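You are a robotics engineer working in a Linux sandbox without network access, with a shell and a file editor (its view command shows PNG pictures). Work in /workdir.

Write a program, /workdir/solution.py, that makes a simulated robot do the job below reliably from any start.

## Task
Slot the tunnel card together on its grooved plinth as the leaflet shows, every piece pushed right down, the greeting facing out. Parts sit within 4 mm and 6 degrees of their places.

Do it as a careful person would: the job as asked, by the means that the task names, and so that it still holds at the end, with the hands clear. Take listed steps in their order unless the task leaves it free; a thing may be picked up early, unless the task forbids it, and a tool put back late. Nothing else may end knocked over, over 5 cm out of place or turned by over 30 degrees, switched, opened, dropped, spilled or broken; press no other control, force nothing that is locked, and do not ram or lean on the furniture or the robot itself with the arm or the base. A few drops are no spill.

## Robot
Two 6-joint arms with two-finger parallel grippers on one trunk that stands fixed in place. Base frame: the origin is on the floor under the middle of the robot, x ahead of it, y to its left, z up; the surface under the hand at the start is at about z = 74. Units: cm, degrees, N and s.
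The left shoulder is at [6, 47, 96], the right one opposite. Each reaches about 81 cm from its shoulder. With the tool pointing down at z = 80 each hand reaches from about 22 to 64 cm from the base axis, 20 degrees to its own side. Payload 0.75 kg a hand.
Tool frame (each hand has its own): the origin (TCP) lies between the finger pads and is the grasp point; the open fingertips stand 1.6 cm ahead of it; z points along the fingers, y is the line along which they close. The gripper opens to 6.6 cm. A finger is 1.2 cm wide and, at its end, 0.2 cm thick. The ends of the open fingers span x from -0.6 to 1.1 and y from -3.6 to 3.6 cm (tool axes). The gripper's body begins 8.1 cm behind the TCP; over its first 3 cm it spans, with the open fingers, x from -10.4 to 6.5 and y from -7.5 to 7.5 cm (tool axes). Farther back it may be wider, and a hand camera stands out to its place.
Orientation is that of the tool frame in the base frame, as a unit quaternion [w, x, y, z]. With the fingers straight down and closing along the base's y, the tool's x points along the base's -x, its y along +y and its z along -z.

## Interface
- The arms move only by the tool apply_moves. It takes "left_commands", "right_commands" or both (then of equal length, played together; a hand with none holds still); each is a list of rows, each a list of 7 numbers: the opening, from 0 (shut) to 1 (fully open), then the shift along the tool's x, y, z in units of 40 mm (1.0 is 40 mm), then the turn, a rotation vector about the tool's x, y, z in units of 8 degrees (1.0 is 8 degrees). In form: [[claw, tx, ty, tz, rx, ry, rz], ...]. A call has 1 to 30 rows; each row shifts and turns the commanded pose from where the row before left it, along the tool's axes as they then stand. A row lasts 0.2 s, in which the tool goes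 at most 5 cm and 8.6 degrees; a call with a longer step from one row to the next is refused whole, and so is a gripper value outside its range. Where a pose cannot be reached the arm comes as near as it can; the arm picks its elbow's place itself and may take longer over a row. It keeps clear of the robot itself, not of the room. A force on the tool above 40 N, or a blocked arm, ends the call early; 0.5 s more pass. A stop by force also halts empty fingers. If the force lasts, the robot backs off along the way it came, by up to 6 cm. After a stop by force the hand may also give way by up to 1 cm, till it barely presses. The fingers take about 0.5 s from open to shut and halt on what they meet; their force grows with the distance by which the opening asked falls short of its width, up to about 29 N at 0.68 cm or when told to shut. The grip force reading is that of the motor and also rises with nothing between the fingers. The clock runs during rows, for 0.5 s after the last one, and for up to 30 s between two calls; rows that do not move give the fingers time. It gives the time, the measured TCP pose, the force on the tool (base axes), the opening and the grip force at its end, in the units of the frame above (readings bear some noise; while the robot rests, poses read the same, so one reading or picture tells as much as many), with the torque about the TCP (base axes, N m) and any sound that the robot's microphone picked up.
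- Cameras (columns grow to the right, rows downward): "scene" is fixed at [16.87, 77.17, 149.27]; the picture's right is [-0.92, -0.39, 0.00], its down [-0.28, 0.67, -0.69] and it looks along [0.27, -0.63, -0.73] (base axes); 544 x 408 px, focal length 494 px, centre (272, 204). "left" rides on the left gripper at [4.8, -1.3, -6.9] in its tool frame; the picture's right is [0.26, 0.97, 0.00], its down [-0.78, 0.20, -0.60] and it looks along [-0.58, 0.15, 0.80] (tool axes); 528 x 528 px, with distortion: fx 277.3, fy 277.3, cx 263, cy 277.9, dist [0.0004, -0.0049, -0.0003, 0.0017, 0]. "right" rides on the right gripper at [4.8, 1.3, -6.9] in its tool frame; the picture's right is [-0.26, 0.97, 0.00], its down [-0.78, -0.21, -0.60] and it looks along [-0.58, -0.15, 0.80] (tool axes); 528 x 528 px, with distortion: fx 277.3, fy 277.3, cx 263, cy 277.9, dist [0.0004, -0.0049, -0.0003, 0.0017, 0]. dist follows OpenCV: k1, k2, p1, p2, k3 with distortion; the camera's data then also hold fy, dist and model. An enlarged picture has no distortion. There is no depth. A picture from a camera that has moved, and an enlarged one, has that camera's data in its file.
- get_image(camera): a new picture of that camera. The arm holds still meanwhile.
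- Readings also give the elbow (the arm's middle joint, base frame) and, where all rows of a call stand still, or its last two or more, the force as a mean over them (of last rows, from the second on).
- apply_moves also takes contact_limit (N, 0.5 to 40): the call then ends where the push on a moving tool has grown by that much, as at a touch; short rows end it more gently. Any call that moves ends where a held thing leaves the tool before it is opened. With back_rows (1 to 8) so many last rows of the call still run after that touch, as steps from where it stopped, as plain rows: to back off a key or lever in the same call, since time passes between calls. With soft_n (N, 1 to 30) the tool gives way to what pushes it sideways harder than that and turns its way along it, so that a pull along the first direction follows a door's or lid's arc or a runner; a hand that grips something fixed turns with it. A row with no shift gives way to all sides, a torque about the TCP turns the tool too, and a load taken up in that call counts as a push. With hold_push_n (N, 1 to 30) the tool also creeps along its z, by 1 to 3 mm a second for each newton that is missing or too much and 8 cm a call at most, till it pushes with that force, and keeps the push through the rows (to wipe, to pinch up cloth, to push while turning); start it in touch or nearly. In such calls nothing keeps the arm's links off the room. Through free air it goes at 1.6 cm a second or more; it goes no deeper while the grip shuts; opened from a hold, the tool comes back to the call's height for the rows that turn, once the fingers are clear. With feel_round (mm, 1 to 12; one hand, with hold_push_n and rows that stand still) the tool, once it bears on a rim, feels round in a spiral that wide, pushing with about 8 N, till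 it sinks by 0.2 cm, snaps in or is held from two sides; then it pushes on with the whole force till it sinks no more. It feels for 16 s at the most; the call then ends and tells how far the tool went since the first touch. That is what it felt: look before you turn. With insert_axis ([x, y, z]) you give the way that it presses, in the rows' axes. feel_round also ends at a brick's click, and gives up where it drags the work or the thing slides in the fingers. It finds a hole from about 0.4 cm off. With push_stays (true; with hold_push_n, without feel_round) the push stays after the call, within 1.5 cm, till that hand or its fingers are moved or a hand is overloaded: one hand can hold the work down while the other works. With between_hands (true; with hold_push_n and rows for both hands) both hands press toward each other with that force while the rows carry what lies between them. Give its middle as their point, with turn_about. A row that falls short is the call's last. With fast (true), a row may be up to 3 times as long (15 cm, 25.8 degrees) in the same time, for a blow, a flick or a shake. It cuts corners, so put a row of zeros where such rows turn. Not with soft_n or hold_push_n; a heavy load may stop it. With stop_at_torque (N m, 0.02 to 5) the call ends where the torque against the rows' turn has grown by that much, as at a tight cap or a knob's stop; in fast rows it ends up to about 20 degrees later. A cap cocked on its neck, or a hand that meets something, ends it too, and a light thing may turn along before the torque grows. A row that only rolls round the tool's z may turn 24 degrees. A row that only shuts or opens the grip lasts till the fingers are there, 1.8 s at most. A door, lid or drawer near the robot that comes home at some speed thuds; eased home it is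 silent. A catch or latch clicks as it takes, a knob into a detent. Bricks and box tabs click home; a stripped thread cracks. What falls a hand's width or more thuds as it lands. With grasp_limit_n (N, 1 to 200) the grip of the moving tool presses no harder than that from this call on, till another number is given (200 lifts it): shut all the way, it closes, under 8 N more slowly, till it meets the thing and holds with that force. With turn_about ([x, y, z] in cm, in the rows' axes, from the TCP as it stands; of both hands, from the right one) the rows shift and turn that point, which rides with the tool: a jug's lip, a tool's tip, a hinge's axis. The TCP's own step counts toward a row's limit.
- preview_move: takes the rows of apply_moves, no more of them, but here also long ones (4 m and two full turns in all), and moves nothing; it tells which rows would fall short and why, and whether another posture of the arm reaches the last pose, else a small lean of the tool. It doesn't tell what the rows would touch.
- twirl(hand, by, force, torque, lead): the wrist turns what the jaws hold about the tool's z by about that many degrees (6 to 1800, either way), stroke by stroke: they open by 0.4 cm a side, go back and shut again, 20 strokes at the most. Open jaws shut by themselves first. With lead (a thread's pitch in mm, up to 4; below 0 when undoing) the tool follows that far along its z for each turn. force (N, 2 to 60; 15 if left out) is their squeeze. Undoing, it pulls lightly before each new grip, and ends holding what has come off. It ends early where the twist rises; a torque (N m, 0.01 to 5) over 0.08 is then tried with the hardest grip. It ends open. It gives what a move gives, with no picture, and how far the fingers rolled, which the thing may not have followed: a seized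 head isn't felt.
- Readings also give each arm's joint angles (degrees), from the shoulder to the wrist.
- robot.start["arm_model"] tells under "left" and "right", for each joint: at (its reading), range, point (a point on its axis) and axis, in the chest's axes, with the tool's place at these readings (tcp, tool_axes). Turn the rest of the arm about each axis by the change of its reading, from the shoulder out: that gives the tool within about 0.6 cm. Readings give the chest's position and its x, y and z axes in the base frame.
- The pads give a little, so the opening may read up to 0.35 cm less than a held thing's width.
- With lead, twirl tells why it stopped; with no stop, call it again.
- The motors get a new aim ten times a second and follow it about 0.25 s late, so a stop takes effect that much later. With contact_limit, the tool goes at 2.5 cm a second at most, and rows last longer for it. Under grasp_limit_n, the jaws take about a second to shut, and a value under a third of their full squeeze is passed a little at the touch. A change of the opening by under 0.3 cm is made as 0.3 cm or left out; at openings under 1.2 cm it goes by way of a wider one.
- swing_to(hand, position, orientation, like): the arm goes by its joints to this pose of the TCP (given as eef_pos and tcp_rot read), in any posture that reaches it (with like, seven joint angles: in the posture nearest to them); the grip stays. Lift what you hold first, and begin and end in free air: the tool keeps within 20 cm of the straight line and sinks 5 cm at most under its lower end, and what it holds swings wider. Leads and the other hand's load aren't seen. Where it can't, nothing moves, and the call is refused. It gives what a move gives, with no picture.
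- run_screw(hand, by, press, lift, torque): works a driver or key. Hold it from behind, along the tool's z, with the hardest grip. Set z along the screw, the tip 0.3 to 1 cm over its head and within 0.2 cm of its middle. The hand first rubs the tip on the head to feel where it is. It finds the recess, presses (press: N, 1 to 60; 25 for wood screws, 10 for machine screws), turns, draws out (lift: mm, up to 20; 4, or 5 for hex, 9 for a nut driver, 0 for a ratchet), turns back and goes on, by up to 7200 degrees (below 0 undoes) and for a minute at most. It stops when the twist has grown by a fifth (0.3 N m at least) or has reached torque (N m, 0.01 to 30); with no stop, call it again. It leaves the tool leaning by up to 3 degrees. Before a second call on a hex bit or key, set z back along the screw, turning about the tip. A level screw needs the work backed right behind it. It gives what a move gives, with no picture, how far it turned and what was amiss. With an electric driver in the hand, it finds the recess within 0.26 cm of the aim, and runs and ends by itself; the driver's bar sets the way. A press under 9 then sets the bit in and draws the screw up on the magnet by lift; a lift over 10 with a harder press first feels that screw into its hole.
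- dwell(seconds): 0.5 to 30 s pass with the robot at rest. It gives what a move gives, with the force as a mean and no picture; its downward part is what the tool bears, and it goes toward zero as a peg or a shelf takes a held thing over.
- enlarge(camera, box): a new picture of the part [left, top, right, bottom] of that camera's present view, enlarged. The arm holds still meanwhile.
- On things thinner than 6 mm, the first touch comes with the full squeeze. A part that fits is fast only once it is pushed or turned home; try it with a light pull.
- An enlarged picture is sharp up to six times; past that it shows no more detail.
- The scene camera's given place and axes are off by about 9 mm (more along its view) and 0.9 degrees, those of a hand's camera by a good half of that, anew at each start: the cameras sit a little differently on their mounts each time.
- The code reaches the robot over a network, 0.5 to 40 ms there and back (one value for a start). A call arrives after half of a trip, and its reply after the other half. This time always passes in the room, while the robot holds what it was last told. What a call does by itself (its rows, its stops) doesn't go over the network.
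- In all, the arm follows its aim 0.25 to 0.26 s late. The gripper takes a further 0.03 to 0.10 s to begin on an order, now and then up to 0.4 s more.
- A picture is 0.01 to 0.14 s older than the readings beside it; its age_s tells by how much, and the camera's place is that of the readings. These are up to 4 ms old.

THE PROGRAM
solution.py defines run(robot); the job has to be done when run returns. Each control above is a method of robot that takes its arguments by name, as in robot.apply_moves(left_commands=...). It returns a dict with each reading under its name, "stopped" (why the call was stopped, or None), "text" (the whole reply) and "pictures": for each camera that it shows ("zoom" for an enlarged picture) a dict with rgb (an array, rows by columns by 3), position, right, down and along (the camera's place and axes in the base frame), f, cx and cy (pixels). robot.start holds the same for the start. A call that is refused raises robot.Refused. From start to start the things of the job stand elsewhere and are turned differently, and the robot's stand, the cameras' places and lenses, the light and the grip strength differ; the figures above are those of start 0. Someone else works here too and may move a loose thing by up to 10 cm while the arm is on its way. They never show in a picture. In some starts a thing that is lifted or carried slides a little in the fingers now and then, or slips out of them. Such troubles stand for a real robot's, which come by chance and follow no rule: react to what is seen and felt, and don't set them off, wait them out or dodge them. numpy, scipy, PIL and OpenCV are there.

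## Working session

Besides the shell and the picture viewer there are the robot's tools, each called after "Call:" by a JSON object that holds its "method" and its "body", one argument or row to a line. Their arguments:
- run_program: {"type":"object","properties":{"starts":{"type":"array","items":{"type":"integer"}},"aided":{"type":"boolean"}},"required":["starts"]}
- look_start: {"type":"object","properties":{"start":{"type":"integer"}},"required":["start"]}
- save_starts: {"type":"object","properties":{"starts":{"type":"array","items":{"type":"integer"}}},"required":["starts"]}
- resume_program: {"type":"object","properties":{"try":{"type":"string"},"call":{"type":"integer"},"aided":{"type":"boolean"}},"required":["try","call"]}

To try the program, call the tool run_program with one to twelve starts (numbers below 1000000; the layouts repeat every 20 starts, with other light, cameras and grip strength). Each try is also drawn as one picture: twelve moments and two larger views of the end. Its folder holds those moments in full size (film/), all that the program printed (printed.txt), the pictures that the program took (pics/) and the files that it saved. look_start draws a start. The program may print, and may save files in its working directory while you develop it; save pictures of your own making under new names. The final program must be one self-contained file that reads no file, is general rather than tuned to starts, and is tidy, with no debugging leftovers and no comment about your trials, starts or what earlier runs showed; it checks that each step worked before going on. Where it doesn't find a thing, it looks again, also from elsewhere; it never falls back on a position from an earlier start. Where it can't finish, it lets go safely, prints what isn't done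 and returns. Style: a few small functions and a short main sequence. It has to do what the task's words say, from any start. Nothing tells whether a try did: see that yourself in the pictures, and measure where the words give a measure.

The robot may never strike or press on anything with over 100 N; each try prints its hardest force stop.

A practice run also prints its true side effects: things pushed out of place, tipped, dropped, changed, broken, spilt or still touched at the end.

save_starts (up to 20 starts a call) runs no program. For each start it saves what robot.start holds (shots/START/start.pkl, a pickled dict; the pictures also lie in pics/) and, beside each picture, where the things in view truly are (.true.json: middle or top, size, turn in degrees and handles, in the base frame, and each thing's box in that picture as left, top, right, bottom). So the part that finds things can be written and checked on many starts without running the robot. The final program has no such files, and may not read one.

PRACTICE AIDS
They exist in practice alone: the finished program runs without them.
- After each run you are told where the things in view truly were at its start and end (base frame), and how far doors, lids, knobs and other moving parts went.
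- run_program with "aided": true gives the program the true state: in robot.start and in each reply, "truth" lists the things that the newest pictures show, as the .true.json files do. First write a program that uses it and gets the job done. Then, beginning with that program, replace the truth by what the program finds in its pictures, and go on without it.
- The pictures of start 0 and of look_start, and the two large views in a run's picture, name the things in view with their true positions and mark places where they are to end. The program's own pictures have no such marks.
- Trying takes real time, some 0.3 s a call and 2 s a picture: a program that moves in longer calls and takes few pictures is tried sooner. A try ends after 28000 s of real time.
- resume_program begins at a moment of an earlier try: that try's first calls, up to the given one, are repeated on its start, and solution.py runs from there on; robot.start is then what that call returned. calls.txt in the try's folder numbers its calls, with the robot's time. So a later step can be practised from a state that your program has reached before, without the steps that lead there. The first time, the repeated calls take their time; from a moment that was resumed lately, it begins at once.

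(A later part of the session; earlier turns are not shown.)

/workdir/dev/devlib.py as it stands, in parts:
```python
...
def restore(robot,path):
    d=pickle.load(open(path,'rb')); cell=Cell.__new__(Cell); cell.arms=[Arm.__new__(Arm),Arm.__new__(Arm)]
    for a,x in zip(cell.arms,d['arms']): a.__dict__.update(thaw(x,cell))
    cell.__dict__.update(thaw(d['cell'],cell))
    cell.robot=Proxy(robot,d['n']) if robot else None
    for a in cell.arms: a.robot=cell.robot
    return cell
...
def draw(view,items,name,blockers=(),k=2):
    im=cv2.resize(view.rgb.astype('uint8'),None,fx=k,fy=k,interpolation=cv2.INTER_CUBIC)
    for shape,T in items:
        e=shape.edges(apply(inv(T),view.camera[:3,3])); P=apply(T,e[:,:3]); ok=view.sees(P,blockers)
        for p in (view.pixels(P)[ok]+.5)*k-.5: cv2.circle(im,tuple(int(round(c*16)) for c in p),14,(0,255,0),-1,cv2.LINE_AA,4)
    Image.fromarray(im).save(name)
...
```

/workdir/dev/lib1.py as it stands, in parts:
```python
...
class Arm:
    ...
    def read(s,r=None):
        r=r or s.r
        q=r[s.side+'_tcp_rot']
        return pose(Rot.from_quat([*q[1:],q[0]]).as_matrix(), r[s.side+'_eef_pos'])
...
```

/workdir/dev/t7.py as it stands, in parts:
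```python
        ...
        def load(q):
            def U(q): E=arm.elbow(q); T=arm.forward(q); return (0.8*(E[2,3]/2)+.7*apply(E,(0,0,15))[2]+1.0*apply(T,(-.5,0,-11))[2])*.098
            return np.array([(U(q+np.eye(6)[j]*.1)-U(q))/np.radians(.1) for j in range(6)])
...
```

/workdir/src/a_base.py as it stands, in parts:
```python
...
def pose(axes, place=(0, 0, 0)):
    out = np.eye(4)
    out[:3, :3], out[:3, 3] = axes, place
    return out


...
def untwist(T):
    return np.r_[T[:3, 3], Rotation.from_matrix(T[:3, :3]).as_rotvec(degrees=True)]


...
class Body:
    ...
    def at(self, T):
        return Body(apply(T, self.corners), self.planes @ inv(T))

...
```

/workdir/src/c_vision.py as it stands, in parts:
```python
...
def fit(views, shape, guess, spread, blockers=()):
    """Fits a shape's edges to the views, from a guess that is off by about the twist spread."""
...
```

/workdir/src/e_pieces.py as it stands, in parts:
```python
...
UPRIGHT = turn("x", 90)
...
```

```bash
cd /workdir && cat src/j_pick.py src/k_insert.py src/z_main.py
```

```text
# ---------------------------------------------------------------- choosing how to hold a piece

APPROACH, PICK_OPENING, RELEASE_OPENING = 3.0, 1.6, 0.75
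LEAST_ROOM = 0.15


@dataclass
class Grasp:
    arm: Arm
    tool: np.ndarray          # the tool's pose in the piece's frame
    cost: float
    seat: np.ndarray = None   # for putting down: the seat, the corner that goes first,
    side: int = 0             # and how far above its seat the piece has to be let go
    short: float = 0.0


def grasps(cell, piece):
    """Every way to hold a piece: either arm, either side of it, the camera to either side."""
    for (rank, (x, y, tilt)), side, camera in itertools.product(enumerate(piece.kind.grips), (1, -1), (1, -1)):
        axes = np.array([(camera, 0, 0), (0, 0, camera), (0, -1, 0)], float).T
        tool = shift(side * x, y) @ turn("z", -side * tilt) @ pose(axes) @ shift(z=-TIP)
        for arm in cell.arms:
            yield Grasp(arm, tool, 0.04 * rank + 0.1 * (camera != side))


def strain(cell, arm, poses, points, opening):
    """How tight these poses are, for the joints and for room; infinite if they cannot be taken."""
    joints = [arm.joints_for(T) for T in poses]
    slack = min(map(arm.slack, joints))
    if slack < 2:
        return np.inf
    room = min(cell.clearance(arm, q, points, opening, laden=False) for q in joints)
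    return np.inf if room < LEAST_ROOM else max(0, 0.7 - room) + max(0, 10 - slack) / 20


def takings(cell, piece):
    """The grasps with which a piece can be taken from where it stands."""
    points = cell.fixtures([piece.name])
    for grasp in grasps(cell, piece):
        T = piece.pose @ grasp.tool
        grasp.cost += strain(cell, grasp.arm, [T, T @ shift(z=-APPROACH), shift(z=3) @ T], points, RELEASE_OPENING)
        if grasp.cost < np.inf:
            yield grasp


def puttings(cell, piece, choice):
    """The ways in which a piece can be seated with these grasps."""
    points = cell.fixtures([piece.name])
    for grasp, seat, side in itertools.product(choice, piece.seats, (1, -1) if piece.kind.tip else (0,)):
        lever = abs(side * piece.kind.foot - apply(grasp.tool, (0, 0, TIP))[0])
        if lever > 5 or (piece.kind.foot < 1 and lever > 1):
            continue
        for short in (0, 0.6):
            last = shift(y=short) @ grasp.tool
            poses = [last, last @ shift(z=-APPROACH),
                     *(piece.tipped(side, 0.4, 0.2, height, piece.kind.tip) @ grasp.tool for height in (-0.5, 1.5))]
            cost = strain(cell, grasp.arm, [cell.plinth @ seat @ T for T in poses], points, RELEASE_OPENING)
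            if cost < np.inf:
                yield Grasp(grasp.arm, grasp.tool, grasp.cost + cost + short + 0.03 * lever, seat, side, short)


def meeting(cell, giving, taking):
    """A pose in the air at which a piece can pass from one grasp to the other, or None."""
    points, best = cell.fixtures(), (0.3, None)
    for x, y, z, tilt in itertools.product((32, 26, 38), (0, 8, -8), (92, 97), (0, 20, -20)):
        T = shift(x, y, z) @ turn("z", -90) @ UPRIGHT @ turn("z", tilt)
        cost = 0
        for one, other in ((giving, taking), (taking, giving)):
            hand = [body.cloud() for body in other.arm.bodies(other.arm.joints_for(T @ other.tool), PICK_OPENING, False)]
            cost += strain(cell, one.arm, [T @ one.tool, T @ one.tool @ shift(z=-APPROACH)],
                           np.vstack([points, *hand]), PICK_OPENING)
        if cost == 0:
            return T
        best = min(best, (cost, T), key=lambda option: option[0])
    return best[1]


def plan(cell, piece):
    """How to take a piece, how to put it down, and where it changes hands if it has to."""
    holder = cell.holder_of(piece)
    takes = [Grasp(holder, inv(holder.hold), 0.0)] if holder else list(takings(cell, piece))
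    options = [(put.cost, put, put) for put in puttings(cell, piece, takes)]
    if min((cost for cost, *_ in options), default=np.inf) > 1.5:
        puts = list(puttings(cell, piece, grasps(cell, piece)))
        options += [(take.cost + put.cost + 1.5, take, put) for take in takes for put in puts
                    if take.arm is not put.arm and hands_apart(take, put)]
    for _, take, put in sorted(options, key=lambda option: option[0])[:12]:
        place = None if take is put else meeting(cell, take, put)
        if take is put or place is not None:
            return take, put, place
    return None


def hands_apart(one, other):
    hands = [grasp.arm.hand(grasp.tool, PICK_OPENING) for grasp in (one, other)]
    return all(body.distance(np.vstack([part.cloud() for part in b])) > 0.6 for a, b in (hands, hands[::-1]) for body in a)


# ---------------------------------------------------------------- taking a piece

def rim(shape, T):
    return apply(T, shape.rim[::2, :3])


def locate_piece(cell, arm, piece):
    """Measures how a piece stands in its holder."""
    blockers = cell.blockers(arm, [piece.name, piece.name + " holder"])
    for bearing, elevation in ((20, 50), (-20, 55), (45, 40)):
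        outline = np.vstack([rim(piece.kind, piece.pose), rim(piece.kind.holder, piece.holder)])
        cell.watch(arm, outline, bearing * arm.sign, elevation, 20 + piece.kind.height / 2, blockers)
        view = arm.look(outline, 2.0)
        holder = fit([view], piece.kind.holder, piece.holder, (0.3, 0.3, 0.1, 0.3, 0.3, 0.6),
                     [*blockers, piece.kind.body.at(piece.pose)])
        found = fit([view], piece.kind, holder.pose @ UPRIGHT, (0.1, 0.05, 0.08, 2, 0.5, 0.2),
                    [*blockers, piece.kind.holder.body.at(holder.pose)])
        print(piece.name, round(holder.share, 2), round(found.share, 2))
        if holder.share > 0.5 and found.share > 0.4:
            piece.holder, piece.pose = level(holder.pose, holder.pose[2, 3]), found.pose
            return
    raise Trouble(f"the {piece.name} is not in its holder")


def close_on(cell, grasp, piece, T, opening=PICK_OPENING):
    """Shuts a hand on a piece that has the pose T."""
    arm = grasp.arm
    cell.travel(arm, arm.joints_for(T @ grasp.tool @ shift(z=-APPROACH)), opening)
    arm.move(T @ grasp.tool @ shift(z=-0.3), step=0.8)
    arm.settle(T @ grasp.tool, T @ grasp.tool @ shift(z=1))
    arm.grip(0)
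    print('closed', untwist(inv(T @ grasp.tool) @ arm.tool)[:3], arm.width)
    if not arm.gripping:
        let_go(arm, opening)
        raise Trouble(f"the fingers missed the {piece.name}")
    x, y, _, _, _, angle = untwist(inv(T) @ arm.tool @ inv(grasp.tool))
    arm.load, arm.hold, piece.state = piece, inv(shift(x, y) @ turn("z", angle) @ grasp.tool), "held"


def let_go(arm, opening):
    arm.grip(opening)
    arm.load = arm.hold = None
    arm.move(arm.tool @ shift(z=-APPROACH - 1), step=1.0)


def pick(cell, grasp, piece):
    close_on(cell, grasp, piece, piece.pose)
    grasp.arm.move(piece.pose @ shift(y=HOLDER_HEIGHT + 1.6) @ grasp.tool, step=0.5)


def hand_over(cell, giver, grasp, place):
    piece = giver.load
    cell.travel(giver, giver.joints_for(place @ inv(giver.hold)), 0)
    close_on(cell, grasp, piece, giver.tool @ giver.hold)
    let_go(giver, PICK_OPENING)


# ---------------------------------------------------------------- seating a piece

SEATED = 0.22


def check_held(arm):
    if not arm.gripping:
        raise Trouble(f"the {arm.load.name} is not in the fingers")


def refit_plinth(cell, view, blockers=()):
    """Measures the plinth in a view; tells whether it is seen about where it was."""
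    shape = Plinth([piece.groove for piece in cell.seated()])
    found = fit([view], shape, cell.plinth, (0.4, 0.4, 0.1, 0.2, 0.2, 1.5), blockers)
    print('P', round(found.least, 2), end=' ')
    if found.least > 0.4:
        cell.plinth = level(found.pose, found.pose[2, 3])
    return found.least > 0.4


def seat_view(cell, watcher, piece, T):
    """The watcher's picture of the plinth and of a piece that has about the pose T."""
    view = watcher.look(np.vstack([rim(piece.kind, T), rim(BARE_PLINTH, cell.plinth)]))
    view.blockers += cell.blockers(watcher, ["plinth", piece.name])
    if not refit_plinth(cell, view, [piece.kind.body.at(T)]):
        raise Trouble("the plinth is not where it was")
    return view


def measure(cell, arm):
    """Measures how the piece lies in the fingers; gives its pose in its seat's frame."""
    piece = arm.load
    arm.play([arm.aim], rest=1)
    check_held(arm)
    views = [arm.look(), seat_view(cell, cell.other(arm), piece, arm.tool @ arm.hold)]
    views[0].blockers += cell.blockers(arm, ["plinth"])
    for size in (1, 3):
        found = fit(views, piece.kind, arm.tool @ arm.hold, (0.25 * size, 0.25 * size, 0.15, 1, 1, 2 * size),
                    [BARE_PLINTH.body.at(cell.plinth)])
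        print('C', round(found.share, 2), round(found.least, 2), untwist(inv(arm.tool @ arm.hold) @ found.pose)[[0, 1, 2, 5]], end=' ')
        if found.share > 0.45:
            arm.hold = inv(arm.tool) @ found.pose
            print('at', untwist(inv(cell.plinth @ piece.seat) @ found.pose))
            return inv(cell.plinth @ piece.seat) @ found.pose
    raise Trouble(f"the {piece.name} is not seen in the fingers")


def feet(piece, T):
    """Where a piece's two lower corners are from their places, for its pose T in its seat's frame."""
    corners = np.array([(-piece.kind.foot, 0, 0), (piece.kind.foot, 0, 0)])
    return apply(T, corners) - corners


def bring(cell, put):
    """Sets the other camera to watch the seat and brings the piece over it."""
    arm, watcher, piece = put.arm, cell.other(put.arm), put.arm.load
    over = piece.seat @ piece.tipped(put.side, 0.4, 0.2, 1.2, piece.kind.tip)
    watch_seat(cell, watcher, piece, put)
    seat_view(cell, watcher, piece, arm.tool @ arm.hold)
    T = cell.plinth @ over @ inv(arm.hold)
    cell.travel(arm, arm.joints_for(T @ shift(z=-1.5)), 0)
    arm.move(T, step=0.8)
    measure(cell, arm)


def catch_groove(cell, put, way, press):
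    """Draws one corner lightly over the plinth, toward the front (way 1) or the back, till it drops
    into the groove; then slides it to the groove's end."""
    arm, piece, side = put.arm, put.arm.load, put.side
    corner = (side * piece.kind.foot, 0, 0)

    def tool(inward, back, height, lean=2.0):
        return cell.plinth @ piece.seat @ piece.tipped(side, inward, back * way, height, piece.kind.tip,
                                                       lean * way) @ inv(arm.hold)

    def height():
        return apply(inv(cell.plinth @ piece.seat) @ arm.tool @ arm.hold, corner)[1] - piece.depth

    arm.settle(tool(0.4, 0.2, 0.3), tool(0.4, 0, -0.5), apply(arm.hold, corner))
    arm.move(tool(0.4, 0.2, -press), step=0.2)
    top = np.clip(height(), -0.04, 0.08)
    for back in np.arange(0.05, -0.8, -0.12):
        if height() < top - 0.07:
            break
        arm.move(tool(0.4, back, -press - 0.05), step=0.06)
    print('sweep', round(back, 2), round(top, 2), round(height(), 2), end=' ')
    arm.move(tool(0.4, 0, -0.5, 0), step=0.15)
    print(round(height(), 2))
    if height() < -0.12:
        arm.move(tool(-0.1, 0, -0.5, 0), step=0.15)
        if apply(measure(cell, arm), corner)[1] < piece.depth - 0.12:
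            return True
    arm.move(tool(0.4, 0, 1.0), step=0.4)
    measure(cell, arm)
    return False


def slot_in(cell, put):
    """Catches the groove with one corner, lowers the other one into it and pushes the piece down."""
    arm, piece, tip = put.arm, put.arm.load, put.arm.load.kind.tip
    if not any(catch_groove(cell, put, way, press) for way, press in ((1, 0.25), (-1, 0.3), (1, 0.45))):
        raise Trouble(f"the {piece.name} does not find its groove")
    for inward in (-0.1, -0.25, -0.4):
        arm.move(*(cell.plinth @ piece.seat @ piece.tipped(put.side, inward, 0, -0.5, angle) @ inv(arm.hold)
                   for angle in np.linspace(tip * 0.75, 0, 4)), step=0.15)
        if feet(piece, measure(cell, arm))[:, 1].max() < piece.depth - 0.15:
            break
    else:
        raise Trouble(f"the {piece.name} rides on the end of its groove")
    arm.move(cell.plinth @ piece.seat @ shift(y=put.short or -0.4) @ inv(arm.hold), step=0.2)


def lower_strip(cell, put):
    """Lowers a strip into the notches, and circles it a little where it catches."""
    arm, piece = put.arm, put.arm.load

    def tool(height, radius=0.0, angle=0.0):
        return cell.plinth @ piece.seat @ shift(radius * np.cos(angle), height, radius * np.sin(angle)) @ inv(arm.hold)

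    arm.settle(tool(piece.depth + 0.2), tool(0))
    for height in np.linspace(piece.depth - 0.4, put.short or -0.4, 5):
        arm.move(tool(height), step=0.15)
        for radius in (0.25, 0.45, 0.6):
            at = untwist(inv(cell.plinth @ piece.seat) @ arm.tool @ arm.hold)
            print(round(height, 2), at[:3], arm.force[2])
            if at[1] < max(height, 0) + 0.25:
                break
            arm.move(*(tool(height, radius, angle) for angle in np.arange(0, 7, 0.8)), tool(height), step=0.12)
    if feet(piece, measure(cell, arm))[:, 1].max() > put.short + 0.3:
        raise Trouble(f"the {piece.name} does not go down")


def inspect(cell, watcher, piece):
    """Measures a piece that stands at its seat; gives how far its lower corners are from their places."""
    view = seat_view(cell, watcher, piece, cell.plinth @ piece.seat)
    found = fit([view], piece.kind, cell.plinth @ piece.seat, (0.1, 0.3, 0.05, 1.5, 0.3, 1.5),
                [BARE_PLINTH.body.at(cell.plinth)])
    off = feet(piece, inv(cell.plinth @ piece.seat) @ found.pose)
    print('inspect', round(found.share, 2), off.ravel())
    if found.share < 0.4:
        raise Trouble(f"the {piece.name} is not seen in its place")
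    piece.pose = found.pose
    return off


def watch_seat(cell, watcher, piece, put):
    """Sets a camera to watch a piece's seat, out of the way of the hand that comes there."""
    outline = np.vstack([rim(piece.kind, cell.plinth @ piece.seat @ shift(y=1.5)), rim(BARE_PLINTH, cell.plinth)])
    coming = put.arm.bodies(put.arm.joints_for(cell.plinth @ piece.seat @ shift(y=1.5) @ put.tool), 0, laden=False)
    cell.watch(watcher, outline, heading(cell.plinth) + 90 + watcher.sign * (10 if piece.kind.tip else 50), 35, 30, coming)


def push_home(cell, piece):
    """Takes hold of a piece that stands too high in its place and pushes it down; gives the arm that watched."""
    puts = [put for put in puttings(cell, piece, grasps(cell, piece)) if put.seat is piece.seat and not put.short]
    if not puts:
        raise Trouble(f"no way to push the {piece.name} down")
    put = min(puts, key=lambda p: p.cost)
    cell.park(put.arm)
    watch_seat(cell, cell.other(put.arm), piece, put)
    close_on(cell, put, piece, piece.pose, 1.1)
    put.arm.move(cell.plinth @ piece.seat @ shift(y=-0.5) @ inv(put.arm.hold), step=0.2)
    let_go(put.arm, RELEASE_OPENING)
    piece.state = "loose"
    return cell.other(put.arm)


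def put_in(cell, piece):
    """Takes a piece from where it is, seats it and checks it."""
    planned = plan(cell, piece)
    if planned is None:
        raise Trouble(f"no way to seat the {piece.name}")
    take, put, place = planned
    print('\n==', piece.name, take.arm.side, put.arm.side, round(put.cost, 2), put.side, put.short, cell.robot.n)
    if piece.state == "loose":
        cell.park(cell.other(take.arm))
        locate_piece(cell, take.arm, piece)
        pick(cell, take, piece)
    if place is not None:
        hand_over(cell, take.arm, put, place)
    piece.seat = put.seat
    bring(cell, put)
    (slot_in if piece.kind.tip else lower_strip)(cell, put)
    let_go(put.arm, RELEASE_OPENING)
    piece.state, piece.pose = "loose", cell.plinth @ piece.seat
    off = inspect(cell, cell.other(put.arm), piece)
    if off[:, 1].max() > SEATED:
        off = inspect(cell, push_home(cell, piece), piece)
    if abs(off).max() > SEATED:
        raise Trouble(f"the {piece.name} is not right down in its place")
    piece.state = "seated"


# ---------------------------------------------------------------- the job

def recover(cell):
    """Gets the hands clear after a step has failed, and finds the plinth anew."""
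    for arm in cell.arms:
        if arm.load and arm.gripping:
            arm.move(shift(z=3.5) @ arm.tool, step=0.6)
        elif arm.load:
            arm.load.state = "loose"
            let_go(arm, RELEASE_OPENING)
        cell.park(arm)
    locate_plinth(cell, next(arm for arm in cell.arms if not arm.load))
    face_plinth(cell, leeway=2.0)


def seat(cell, piece):
    for _ in range(4):
        try:
            return put_in(cell, piece)
        except Trouble as trouble:
            print(f"Trying again: {trouble}.")
            recover(cell)
    raise Trouble(f"the {piece.name} could not be seated")


def run(robot):
    cell = Cell(robot)
    try:
        calibrate(cell)
        survey(cell)
        face_plinth(cell)
        for piece in cell.pieces:
            seat(cell, piece)
    except Trouble as trouble:
        print(f"Given up: {trouble}.")
    for arm in cell.arms:
        cell.park(arm)
```

```bash
cd /workdir && cat dev/devlib.py dev/full.py dev/off.py dev/sh.py dev/build.sh dev/t9.py; ls runs | tail -20; ls runs/028_start20 | head -30
```

```text
# ---- dev only
import os, pickle, time, sys
from PIL import Image
np.set_printoptions(precision=2, suppress=True, linewidth=170)
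class Proxy:
    def __init__(s, robot, n=0): s._r=robot; s.n=n; s.start=robot.start; s.Refused=robot.Refused; s.truth=robot.start.get('truth')
    def __getattr__(s, name):
        f=getattr(s._r,name)
        def call(**kw):
            r=f(**kw); s.n+=1
            if r.get('truth'): s.truth=r['truth']
            return r
        return call
def freeze(o):
    if isinstance(o,(list,tuple)): return type(o)(freeze(x) for x in o)
    if isinstance(o,dict): return {k:freeze(v) for k,v in o.items()}
    if isinstance(o,Proxy): return None
    if isinstance(o,Arm): return ('@arm',o.side)
    if type(o).__name__ in ('View','Body','Piece','Fit'): return ('@obj',type(o).__name__,freeze({k:v for k,v in o.__dict__.items() if k not in('kind',)}))
    return o
def thaw(o,cell=None):
    if isinstance(o,tuple) and len(o) and isinstance(o[0],str):
        if o[0]=='@arm': return cell.arms[o[1]=='right']
        if o[0]=='@obj':
            c=globals()[o[1]]; x=c.__new__(c); x.__dict__.update(thaw(o[2],cell))
            if o[1]=='Piece': x.kind=KINDS[PIECES[x.name][0]]
            return x
    if isinstance(o,(list,tuple)): return type(o)(thaw(x,cell) for x in o)
    if isinstance(o,dict): return {k:thaw(v,cell) for k,v in o.items()}
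    return o
def checkpoint(cell,name):
    d=dict(n=cell.robot.n,cell=freeze({k:v for k,v in cell.__dict__.items() if k!='arms'}),arms=[freeze(a.__dict__) for a in cell.arms])
    pickle.dump(d,open(f'ck_{name}.pkl','wb')); print('CHECKPOINT',name,cell.robot.n)
def restore(robot,path):
    d=pickle.load(open(path,'rb')); cell=Cell.__new__(Cell); cell.arms=[Arm.__new__(Arm),Arm.__new__(Arm)]
    for a,x in zip(cell.arms,d['arms']): a.__dict__.update(thaw(x,cell))
    cell.__dict__.update(thaw(d['cell'],cell))
    cell.robot=Proxy(robot,d['n']) if robot else None
    for a in cell.arms: a.robot=cell.robot
    return cell
def keep(name,view):
    pickle.dump(freeze(view),open(name+'.pkl','wb')); Image.fromarray(view.rgb.astype('uint8')).save(name+'.png')
def load(path): return thaw(pickle.load(open(path,'rb')))
def draw(view,items,name,blockers=(),k=2):
    im=cv2.resize(view.rgb.astype('uint8'),None,fx=k,fy=k,interpolation=cv2.INTER_CUBIC)
    for shape,T in items:
        e=shape.edges(apply(inv(T),view.camera[:3,3])); P=apply(T,e[:,:3]); ok=view.sees(P,blockers)
        for p in (view.pixels(P)[ok]+.5)*k-.5: cv2.circle(im,tuple(int(round(c*16)) for c in p),14,(0,255,0),-1,cv2.LINE_AA,4)
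    Image.fromarray(im).save(name)
def true(cell,name,k=0):
    return [t for t in cell.robot.truth if name in t['name']][k]
import traceback
_run=run; _seat=seat; _look=Arm.look; _Trouble=Trouble
def seat(cell,piece):
    checkpoint(cell,piece.name[:4]); _seat(cell,piece)
def look(s,*a):
    v=_look(s,*a); v.rgb=np.asarray(v.rgb,'uint8'); pickle.dump(freeze(v),open(f'v{s.robot.n}.pkl','wb')); return v
Arm.look=look
def run(robot):
    out=sys.stdout; log=open('log.txt','w'); sys.stdout=log
    try: _run(Proxy(robot))
    finally:
        sys.stdout=out; log.close(); t=open('log.txt').read().split('\n')
        print('\n'.join(l[l.find('Trying'):][:150] for l in t if 'Trying' in l)); print('\n'.join(l[l.find('Given'):] for l in t if 'Given' in l))
import glob
exec(''.join(open(f).read() for f in sorted(glob.glob('/workdir/src/*.py')))+open('/workdir/dev/devlib.py').read())
def grid(view,T,half,scale,step=1.0):
    im=np.nan_to_num(view.plan(T,half,scale)); im=(255*(im/255)**.75).astype('uint8')[::-1].copy(); ov=im.copy()
    H,W=im.shape[:2]
    for x in np.arange(-int(half[0]),half[0],step):
        u=int(round((x+half[0])*scale-.5)); cv2.line(ov,(u,0),(u,H),(255,0,0) if x==0 else (0,255,255),1); cv2.putText(im,'%g'%x,(u+2,12),0,.4,(255,255,0))
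    for y in np.arange(-int(half[1]),half[1],step):
        v=int(round((half[1]-y)*scale-.5)); cv2.line(ov,(0,v),(W,v),(255,0,0) if y==0 else (0,255,255),1); cv2.putText(im,'%g'%y,(2,v-2),0,.4,(255,255,0))
    return cv2.addWeighted(im,.7,ov,.3,0)
def stack(ims,name='/workdir/pics/a.png',cols=1):
    h=max(i.shape[0] for i in ims); w=max(i.shape[1] for i in ims)
    if cols==1: out=np.vstack([np.pad(i,((0,4),(0,w-i.shape[1]),(0,0))) for i in ims])
    else:
        ims=[np.pad(i,((0,h+4-i.shape[0]),(0,w+4-i.shape[1]),(0,0))) for i in ims]; ims+=[ims[0]*0]*(-len(ims)%cols)
        out=np.vstack([np.hstack(ims[k:k+cols]) for k in range(0,len(ims),cols)])
    Image.fromarray(out).save(name)
import json
def layout(s):
    class Rb: pass
    rb=Rb(); rb.start=pickle.load(open(f'/workdir/shots/{s}/start.pkl','rb')); T={}
    for f in glob.glob(f'/workdir/shots/{s}/pics/*.true.json'):
        for t in json.load(open(f))['things']: T[t['name']]=t
    cell=Cell(rb); b=T['grey project board']; p=T['grooved plinth']
    cell.board=shift(*b['centre'])@turn('z',b['yaw']); cell.plinth=shift(*p['centre'][:2],77.5)@turn('z',p['yaw'])
    cell.pieces=[Piece(n,cell.board@shift(*HOLDERS[k][1:])) for n,k in zip(PIECES,(0,4,2,3,1,5,6,9,8,7))]
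    for a in cell.arms: a.joints=a.aim=HOME
    return cell
exec(open('/workdir/dev/off.py').read())
# usage: sh.py run first last [size]
R=glob.glob(f'runs/{sys.argv[1]}*')[0]; a,b=int(sys.argv[2]),int(sys.argv[3]); z=int(sys.argv[4]) if len(sys.argv)>4 else 330; ims=[]
for k in range(a,b+1):
    if os.path.exists(f'{R}/v{k}.pkl'):
        v=load(f'{R}/v{k}.pkl'); up=v.camera[:3,:3].T@(0,0,1); n=int(round(np.arctan2(up[0],-up[1])/np.pi*2))
        im=np.rot90(cv2.resize(v.rgb.astype('uint8'),(z,z),interpolation=cv2.INTER_AREA),n).copy(); cv2.putText(im,str(k),(4,16),0,.6,(0,255,0),2); ims.append(im)
stack(ims,cols=min(len(ims),max(1,1400//z)))
#!/bin/bash
cd /workdir; if [ -n "$1" ]; then cat src/*.py dev/devlib.py dev/$1.py > solution.py; else cat src/*.py > solution.py; fi; python3 -m py_compile solution.py && wc -l solution.py
exec(open('/workdir/dev/off.py').read())
def desc(g):
    t=apply(g.tool,(0,0,TIP)); return f"{g.arm.side[0]}{t[0]:+.1f}/{np.degrees(np.arctan2(-g.tool[0,2],-g.tool[1,2])):+.0f}{'c' if g.tool[0,0]>0 else 'h'}"
for s in range(20):
    cell=layout(s); cell.plinth=cell.board@shift(np.clip(cell.board[1,3],-2,3.5),-5.5,2.4); row=[]; t0=time.time()
    for p in cell.pieces:
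        r=plan(cell,p)
        if r is None: row.append('NONE')
        else:
            a,b,H=r; row.append((desc(a)+'>' if H is not None else '')+desc(b)+('S' if b.short else '')+f" {b.cost:.1f}"); p.seat=b.seat
        p.state='seated'
    print(s,' | '.join(row),round(time.time()-t0))
014_start1
015_start4
016_start0
016_start13
016_start9
017_start9
018_start9
019_start9
020_start9
021_start9
022_start9
023_start9
024_start9
025_start9
026_start9
027_start9
028_start20
028_start24
028_start31
028_start33
calls.txt
ck_gree.pkl
ck_left.pkl
ck_pink.pkl
ck_purp.pkl
ck_whit.pkl
ck_yell.pkl
film
film.png
log.txt
pics
printed.txt
solution.py
v10.pkl
v105.pkl
v111.pkl
v117.pkl
v12.pkl
v123.pkl
v129.pkl
v135.pkl
v137.pkl
v14.pkl
v148.pkl
v152.pkl
v153.pkl
v166.pkl
v167.pkl
v17.pkl
v170.pkl
```

```bash
cd /workdir && cat runs/028_start20/log.txt | cut -c1-200 | tail -70
```

```text
CHECKPOINT yell 135

== yellow back panel left left 0.04 -1 0 135
yellow back panel 0.95 0.87
closed [-0.17 -0.05 -0.04] 0.14
P 0.88 P 0.88 C 0.77 0.59 [ 0.11  0.03 -0.14  0.05] at [ 0.16  2.84 -0.47  1.07  0.16  3.47]
sweep -0.55 0.08 -0.06 -0.58
P 0.85 C 0.74 0.45 [-0.03  0.01 -0.02 -0.1 ] at [-0.04  0.96  0.02 -0.17 -0.29  3.85]
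P 0.86 C 0.72 0.22 [ 0.06 -0.   -0.05  0.16] at [-0.07  0.52  0.   -0.06 -0.21 -0.1 ]
P 0.79 inspect 0.62 [-0.06  0.01  0.01 -0.06 -0.01 -0.  ]
CHECKPOINT purp 175

== purple frame right right 0.27 1 0 175
purple frame 0.95 0.77
closed [ 0.02 -0.04  0.05] 0.1
P 0.85 P 0.88 C 0.75 0.54 [-0.13  0.    0.04  0.08] at [-0.33  2.61 -0.17 -0.35 -0.65 -3.74]
sweep -0.43 -0.04 -0.11 -0.55
P 0.82 C 0.77 0.52 [ 0.01  0.01 -0.02  0.04] at [ 0.05  0.97 -0.03  0.08  0.   -4.09]
P 0.87 C 0.77 0.38 [ 0.01 -0.03 -0.08  0.  ] at [ 0.01  0.6  -0.    0.33  0.27  0.2 ]
P 0.77 inspect 0.64 [ 0.07 -0.   -0.    0.07 -0.   -0.  ]
CHECKPOINT gree 213

== green frame left left 0.27 -1 0 213
green frame 0.97 0.78
closed [-0.05  0.03  0.04] 0.14
P 0.88 P 0.87 C 0.63 0.23 [ 0.16 -0.03  0.04  0.02] at [ 0.12  2.47 -0.12 -0.52 -0.26  3.37]
sweep -0.55 0.06 -0.04 -0.55
P 0.84 C 0.63 0.3 [-0.13 -0.05 -0.18 -0.82] at [-0.05  1.02 -0.08  0.54  0.45  2.97]
P 0.8 C 0.71 0.47 [ 0.01  0.04 -0.03  0.06] at [-0.09  0.6  -0.11  0.37  0.37 -0.18]
P 0.78 inspect 0.61 [-0.04  0.05  0.   -0.04  0.03  0.01]
CHECKPOINT pink 255

== pink frame right right 0.27 1 0 255
pink frame 0.96 0.67
closed [ 0.08 -0.15  0.  ] 0.1
P 0.87 P 0.86 C 0.68 0.41 [-0.12  0.02  0.13 -0.14] at [-0.2   2.68 -0.06 -0.5   0.09 -3.84]
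sweep -0.55 -0.02 -0.12 -0.46
P 0.85 C 0.62 0.32 [ 0.03  0.03 -0.13  0.29] at [ 0.05  1.12  0.02  0.29  0.17 -3.9 ]
P 0.69 C 0.63 0.35 [-0.02  0.01 -0.01 -0.21] at [ 0.08  0.69 -0.01  0.19 -0.06 -0.17]
P 0.69 inspect 0.64 [0.01 0.06 0.01 0.01 0.06 0.01]
CHECKPOINT whit 294

== white frame left left 0.27 -1 0 294
white frame 0.91 0.85
closed [-0.05 -0.04  0.06] 0.14
P 0.87 P 0.85 C 0.69 0.43 [ 0.04 -0.01 -0.01 -0.33] at [-0.03  2.74 -0.41  0.05  0.01  3.1 ]
sweep -0.67 0.08 -0.01 -0.48
P 0.73 C 0.63 0.29 [-0.07 -0.04  0.02 -0.42] at [-0.06  1.24 -0.03  0.36  0.14  3.46]
P 0.64 C 0.7 0.31 [0.01 0.25 0.04 0.03] at [ 0.06  1.03 -0.06  0.08  0.34 -0.03]
P 0.66 inspect 0.63 [-0.03  0.05  0.04 -0.03  0.04  0.01]
CHECKPOINT left 339

== left strip left left 0.45 0 0 339
left strip 0.86 0.51
closed [-0.04 -0.25  0.08] 0.14
P 0.76 P 0.77 C 0.64 0.52 [ 0.13  0.11 -0.01  0.16] at [-0.15  2.97 -0.13 -0.31 -0.03  0.19]
1.5 [-0.08  1.47 -0.02] 4.4
1.02 [-0.11  0.93 -0.04] 4.5
0.55 [-0.07  0.42 -0.03] 4.5
0.08 [-0.07  0.1  -0.01] 5.2
-0.4 [-0.27  0.11 -0.02] 18.3
P 0.76 C 0.67 0.52 [ 0.01 -0.04 -0.02  0.32] at [-0.35  0.    0.05  0.54  0.42  0.03]
P 0.76 inspect 0.52 [-0.25 -0.1   0.01 -0.25  0.07 -0.04]
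Trying again: the left strip is not right down in its place.

== left strip left left 0.7 0 0 380
left strip 0.67 0.45
closed [-0.04  0.08  0.09] 0.0
Trying again: the fingers missed the left strip.
Given up: the plinth was not found.
```

```bash
cd /workdir && cat runs/028_start33/log.txt | cut -c1-200
```

```text
cal [13, 13] [1.2 1.2 1.2 1.3]
board [ 47.63   3.62  75.1    0.     0.   -89.76] 0.8789346246973365
r [   1.97    3.25 -106.3 ] [ -0.51  -1.04 -19.83]
l [  4.33   2.32 -94.45] [-0.48 -0.52 -1.74]
r [  1.78   2.92 -81.41] [ 0.3   0.51 -0.55]
l [  2.77  -1.3  -60.42] [-0.71  1.28 -1.72]
l [  4.85  -5.33 -37.93] [-0.73  0.71 -0.22]
l [  6.66  -7.01 -26.15] [-0.57  0.52 -1.42]
r [ 2.54 -5.93 -6.84] [ 1.19 -0.41  2.48]
l [ 2.9  -5.99 -5.29] [-0.39  0.22 -1.76]
l [ 3.22 -5.98 -4.05] [-0.44  0.28 -2.06]
l [ 3.55 -5.47 -1.32] [ 0.06 -0.24 -0.67]
CHECKPOINT yell 142

== yellow back panel left left 0.04 -1 0 142
yellow back panel 0.95 0.76
closed [-0.13  0.02 -0.09] 0.14
P 0.89 P 0.88 C 0.84 0.61 [ 0.05  0.01 -0.13  0.01] at [ 0.35  3.47 -0.47  1.46 -0.48  4.14]
sweep -0.43 0.04 -0.07 -0.57
P 0.87 C 0.74 0.45 [-0.05 -0.04 -0.06 -0.32] at [-0.03  0.88 -0.    0.18 -0.06  3.67]
P 0.8 C 0.75 0.47 [0.04 0.02 0.02 0.18] at [-0.05  0.83  0.01 -0.22 -0.28 -0.15]
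P 0.78 inspect 0.66 [0.04 0.01 0.02 0.04 0.02 0.  ]
CHECKPOINT purp 183

== purple frame right right 0.27 1 0 183
purple frame 0.97 0.89
closed [-0.03  0.02 -0.03] 0.11
P 0.87 P 0.87 C 0.75 0.53 [-0.23  0.06  0.05 -0.39] at [-0.37  2.98 -0.23 -0.24 -0.18 -4.18]
sweep -0.79 0.02 -0.21 -0.47
P 0.83 C 0.8 0.5 [ 0.08 -0.03  0.03  0.49] at [ 0.06  1.02 -0.01 -0.53  0.35 -3.44]
P 0.79 C 0.81 0.49 [-0.04  0.03 -0.02 -0.26] at [ 0.05  0.6  -0.03  0.13  0.24  0.09]
P 0.77 inspect 0.64 [-0.05 -0.    0.   -0.05  0.   -0.01]
CHECKPOINT gree 229

== green frame left left 0.27 -1 0 229
green frame 0.96 0.82
closed [-0.06 -0.    0.  ] 0.14
P 0.89 P 0.87 C 0.71 0.45 [ 0.06  0.   -0.01 -0.06] at [ 0.22  3.13 -0.61  0.6   0.07  3.77]
sweep -0.67 0.01 -0.19 -0.57
P 0.81 C 0.68 0.46 [ 0.01  0.04  0.   -0.03] at [-0.03  1.12 -0.   -0.09 -0.01  3.78]
P 0.81 C 0.7 0.43 [ 0.01  0.09 -0.06  0.07] at [-0.06  0.75 -0.13  0.1   1.04 -0.4 ]
P 0.78 inspect 0.61 [0.08 0.04 0.   0.08 0.04 0.01]
CHECKPOINT pink 270

== pink frame right right 0.27 1 0 270
pink frame 0.97 0.88
closed [-0.06 -0.09  0.02] 0.14
P 0.84 P 0.86 C 0.69 0.47 [-0.17  0.    0.06 -0.16] at [-0.32  2.76 -0.33 -0.16 -0.27 -3.86]
sweep -0.67 -0.01 -0.11 -0.41
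P 0.77 C 0.66 0.43 [0.05 0.02 0.   0.3 ] at [ 0.07  1.2  -0.   -0.39  0.13 -3.87]
P 0.67 C 0.62 0.31 [-0.03  0.23 -0.01 -0.35] at [-0.02  1.06 -0.01  0.29  0.26 -0.51]
P 0.63 C 0.57 0.27 [-0.14 -0.14 -0.01 -0.77] at [-0.02  0.69 -0.05  0.17  0.15 -0.79]
P 0.66 inspect 0.64 [0.06 0.05 0.01 0.06 0.05 0.01]
CHECKPOINT whit 314

== white frame left left 0.27 -1 0 314
white frame 0.97 0.84
closed [-0.05  0.03  0.01] 0.14
P 0.84 P 0.85 C 0.81 0.55 [ 0.03 -0.05 -0.02 -0.12] at [ 0.48  3.26 -0.53  1.12 -0.29  4.1 ]
sweep -0.67 0.02 -0.08 -0.51
P 0.83 C 0.75 0.46 [ 0.06 -0.   -0.07  0.11] at [-0.04  1.15  0.03  0.41  0.02  4.15]
P 0.63 C 0.62 0.2 [0.05 0.12 0.11 0.31] at [ 0.06  0.93 -0.05 -0.1  -0.04  0.31]
P 0.64 inspect 0.63 [0.06 0.04 0.02 0.06 0.04 0.01]
CHECKPOINT left 356

== left strip left left 0.49 0 0 356
left strip 0.94 0.98
closed [ 0.01 -0.07  0.05] 0.14
P 0.76 P 0.67 C 0.68 0.58 [-0.02  0.02  0.   -0.12] at [-0.05  3.22 -0.1  -0.2  -0.12 -0.19]
1.5 [ 0.04  1.64 -0.07] 3.9
1.02 [ 0.04  1.12 -0.07] 4.7
0.55 [-0.    0.72 -0.09] 4.6
0.08 [ 0.07  0.17 -0.05] 4.8
-0.4 [-0.14  0.02 -0.09] 11.6
P 0.75 C 0.73 0.52 [0.04 0.01 0.03 0.68] at [-0.08  0.01 -0.05  0.17  0.06  0.04]
P 0.76 inspect 0.56 [-0.01 -0.   -0.02 -0.01  0.01  0.  ]
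CHECKPOINT righ 390

== right strip left left 0.84 0 0.6 390
right strip 0.93 0.98
closed [-0.11  0.11  0.03] 0.14
P 0.88 P 0.86 C 0.69 0.48 [ 0.03  0.02 -0.   -0.05] at [ 0.41  3.66 -0.12 -0.08  0.37  0.52]
1.5 [-0.05  1.55  0.09] 2.9
1.27 [-0.07  1.28  0.03] 3.8
1.05 [-0.11  1.06  0.02] 1.5
0.82 [-0.08  1.    0.09] 3.9
0.6 [-0.07  0.86  0.11] 3.4
0.6 [0.04 0.56 0.03] -0.3
P 0.8 C 0.79 0.56 [ 0.1  -0.   -0.01  0.38] at [ 0.03  0.4  -0.03  0.13 -0.42  0.29]
P 0.85 inspect 0.8 [ 0.02  0.01  0.01  0.02 -0.   -0.02]
CHECKPOINT oran 426

== orange butterfly right left 0.09 -1 0 426
orange butterfly 0.89 0.55
closed [-0.06  0.01  0.07] 0.11
closed [0.07 0.05 0.04] 0.11
P 0.87 P 0.81 C 0.64 0.4 [ 0.03  0.23 -0.07  0.05] at [ 0.38  2.73 -0.09  0.64  0.14  9.97]
sweep -0.67 -0.02 -0.14 -0.38
P 0.75 C 0.63 0.41 [-0.01 -0.03 -0.    0.04] at [ 0.    0.97 -0.02  0.19 -0.4  10.31]
P 0.79 C 0.68 0.41 [ 0.01 -0.01  0.04  0.03] at [ 0.04  0.67 -0.05 -0.05 -0.14  0.23]
P 0.8 inspect 0.59 [0.01 0.1  0.01 0.01 0.1  0.01]
CHECKPOINT blue 477

== blue butterfly right right 0.07 1 0 477
blue butterfly 0.96 0.57
closed [-0.03 -0.02  0.09] 0.07
P 0.76 P 0.76 C 0.61 0.38 [-0.12  0.06  0.07  0.25] at [-0.3   2.47 -0.05 -0.76  0.51 -9.41]
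sweep -0.43 -0.04 -0.11 -0.27
P 0.75 C 0.72 0.49 [-0.07  0.04 -0.02 -0.85] at [ -0.01   0.97   0.03  -0.19   0.2  -11.17]
P 0.7 C 0.65 0.4 [-0.02 -0.01  0.   -0.19] at [ 0.05  0.31  0.02 -0.36 -0.06  0.14]
P 0.75 inspect 0.61 [-0.03  0.08  0.   -0.03  0.08  0.  ]
CHECKPOINT gree 515

== greeting plaque right right 0.61 1 0 515
greeting plaque 0.91 0.94
closed [-0.01 -0.05  0.07] 0.07
P 0.7 P 0.69 C 0.9 0.68 [-0.08  0.03  0.02  0.56] at [-0.47  3.03 -0.32  0.09 -0.6  -4.64]
sweep -0.79 0.05 0.03 -0.02
P 0.63 C 0.85 0.58 [-0.03 -0.05 -0.    0.12] at [-0.18  2.2  -0.01  2.07 -0.03 -4.57]
sweep -0.19 -0.03 -0.23 -1.02
P 0.71 C 0.82 0.43 [-0.01 -0.    0.03  0.03] at [-0.01  0.72  0.06 -0.36 -0.59 -4.82]
P 0.71 C 0.85 0.34 [ 0.    0.    0.03 -0.11] at [ 0.05  0.81  0.06 -0.68 -0.67 -0.08]
P 0.58 inspect 1.0 [0.02 0.12 0.02 0.02 0.14 0.03]
```

```bash
cd /workdir && cat > dev/t14.py <<'E'
exec(open('/workdir/dev/off.py').read())
R='runs/028_start20'; cell=restore(None,R+'/ck_left.pkl'); piece=cell.pieces[5]; view=load(R+'/v342.pkl'); arm=cell.arms[0]
blockers = cell.blockers(arm, [piece.name, piece.name + " holder"])
holder = fit([view], piece.kind.holder, piece.holder, (0.3, 0.3, 0.1, 0.3, 0.3, 0.6),[*blockers, piece.kind.body.at(piece.pose)])
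print(holder.share, untwist(inv(piece.holder)@holder.pose))
for sp in [(0.1, 0.05, 0.08, 2, 0.5, 0.2),(0.2,0.1,0.1,4,1,0.5)]:
    found = fit([view], piece.kind, holder.pose @ UPRIGHT, sp,[*blockers, piece.kind.holder.body.at(holder.pose)])
    print(found.share, untwist(inv(holder.pose@UPRIGHT)@found.pose))
    if sp[0]==0.1: draw(view,[(piece.kind,found.pose),(piece.kind.holder,holder.pose)],'pics/a.png',[],2)
print(view.rgb.shape)
E
python3 dev/t14.py
```

```text
0.8557692307692307 [-0.03  0.56  0.02  0.19 -0.02  0.01]
0.5102040816326531 [ 0.03 -0.04  0.12  4.46 -0.02  0.  ]
0.9081632653061225 [ 0.03 -0.03  0.06  8.82 -0.04  0.04]
(528, 528, 3)
```

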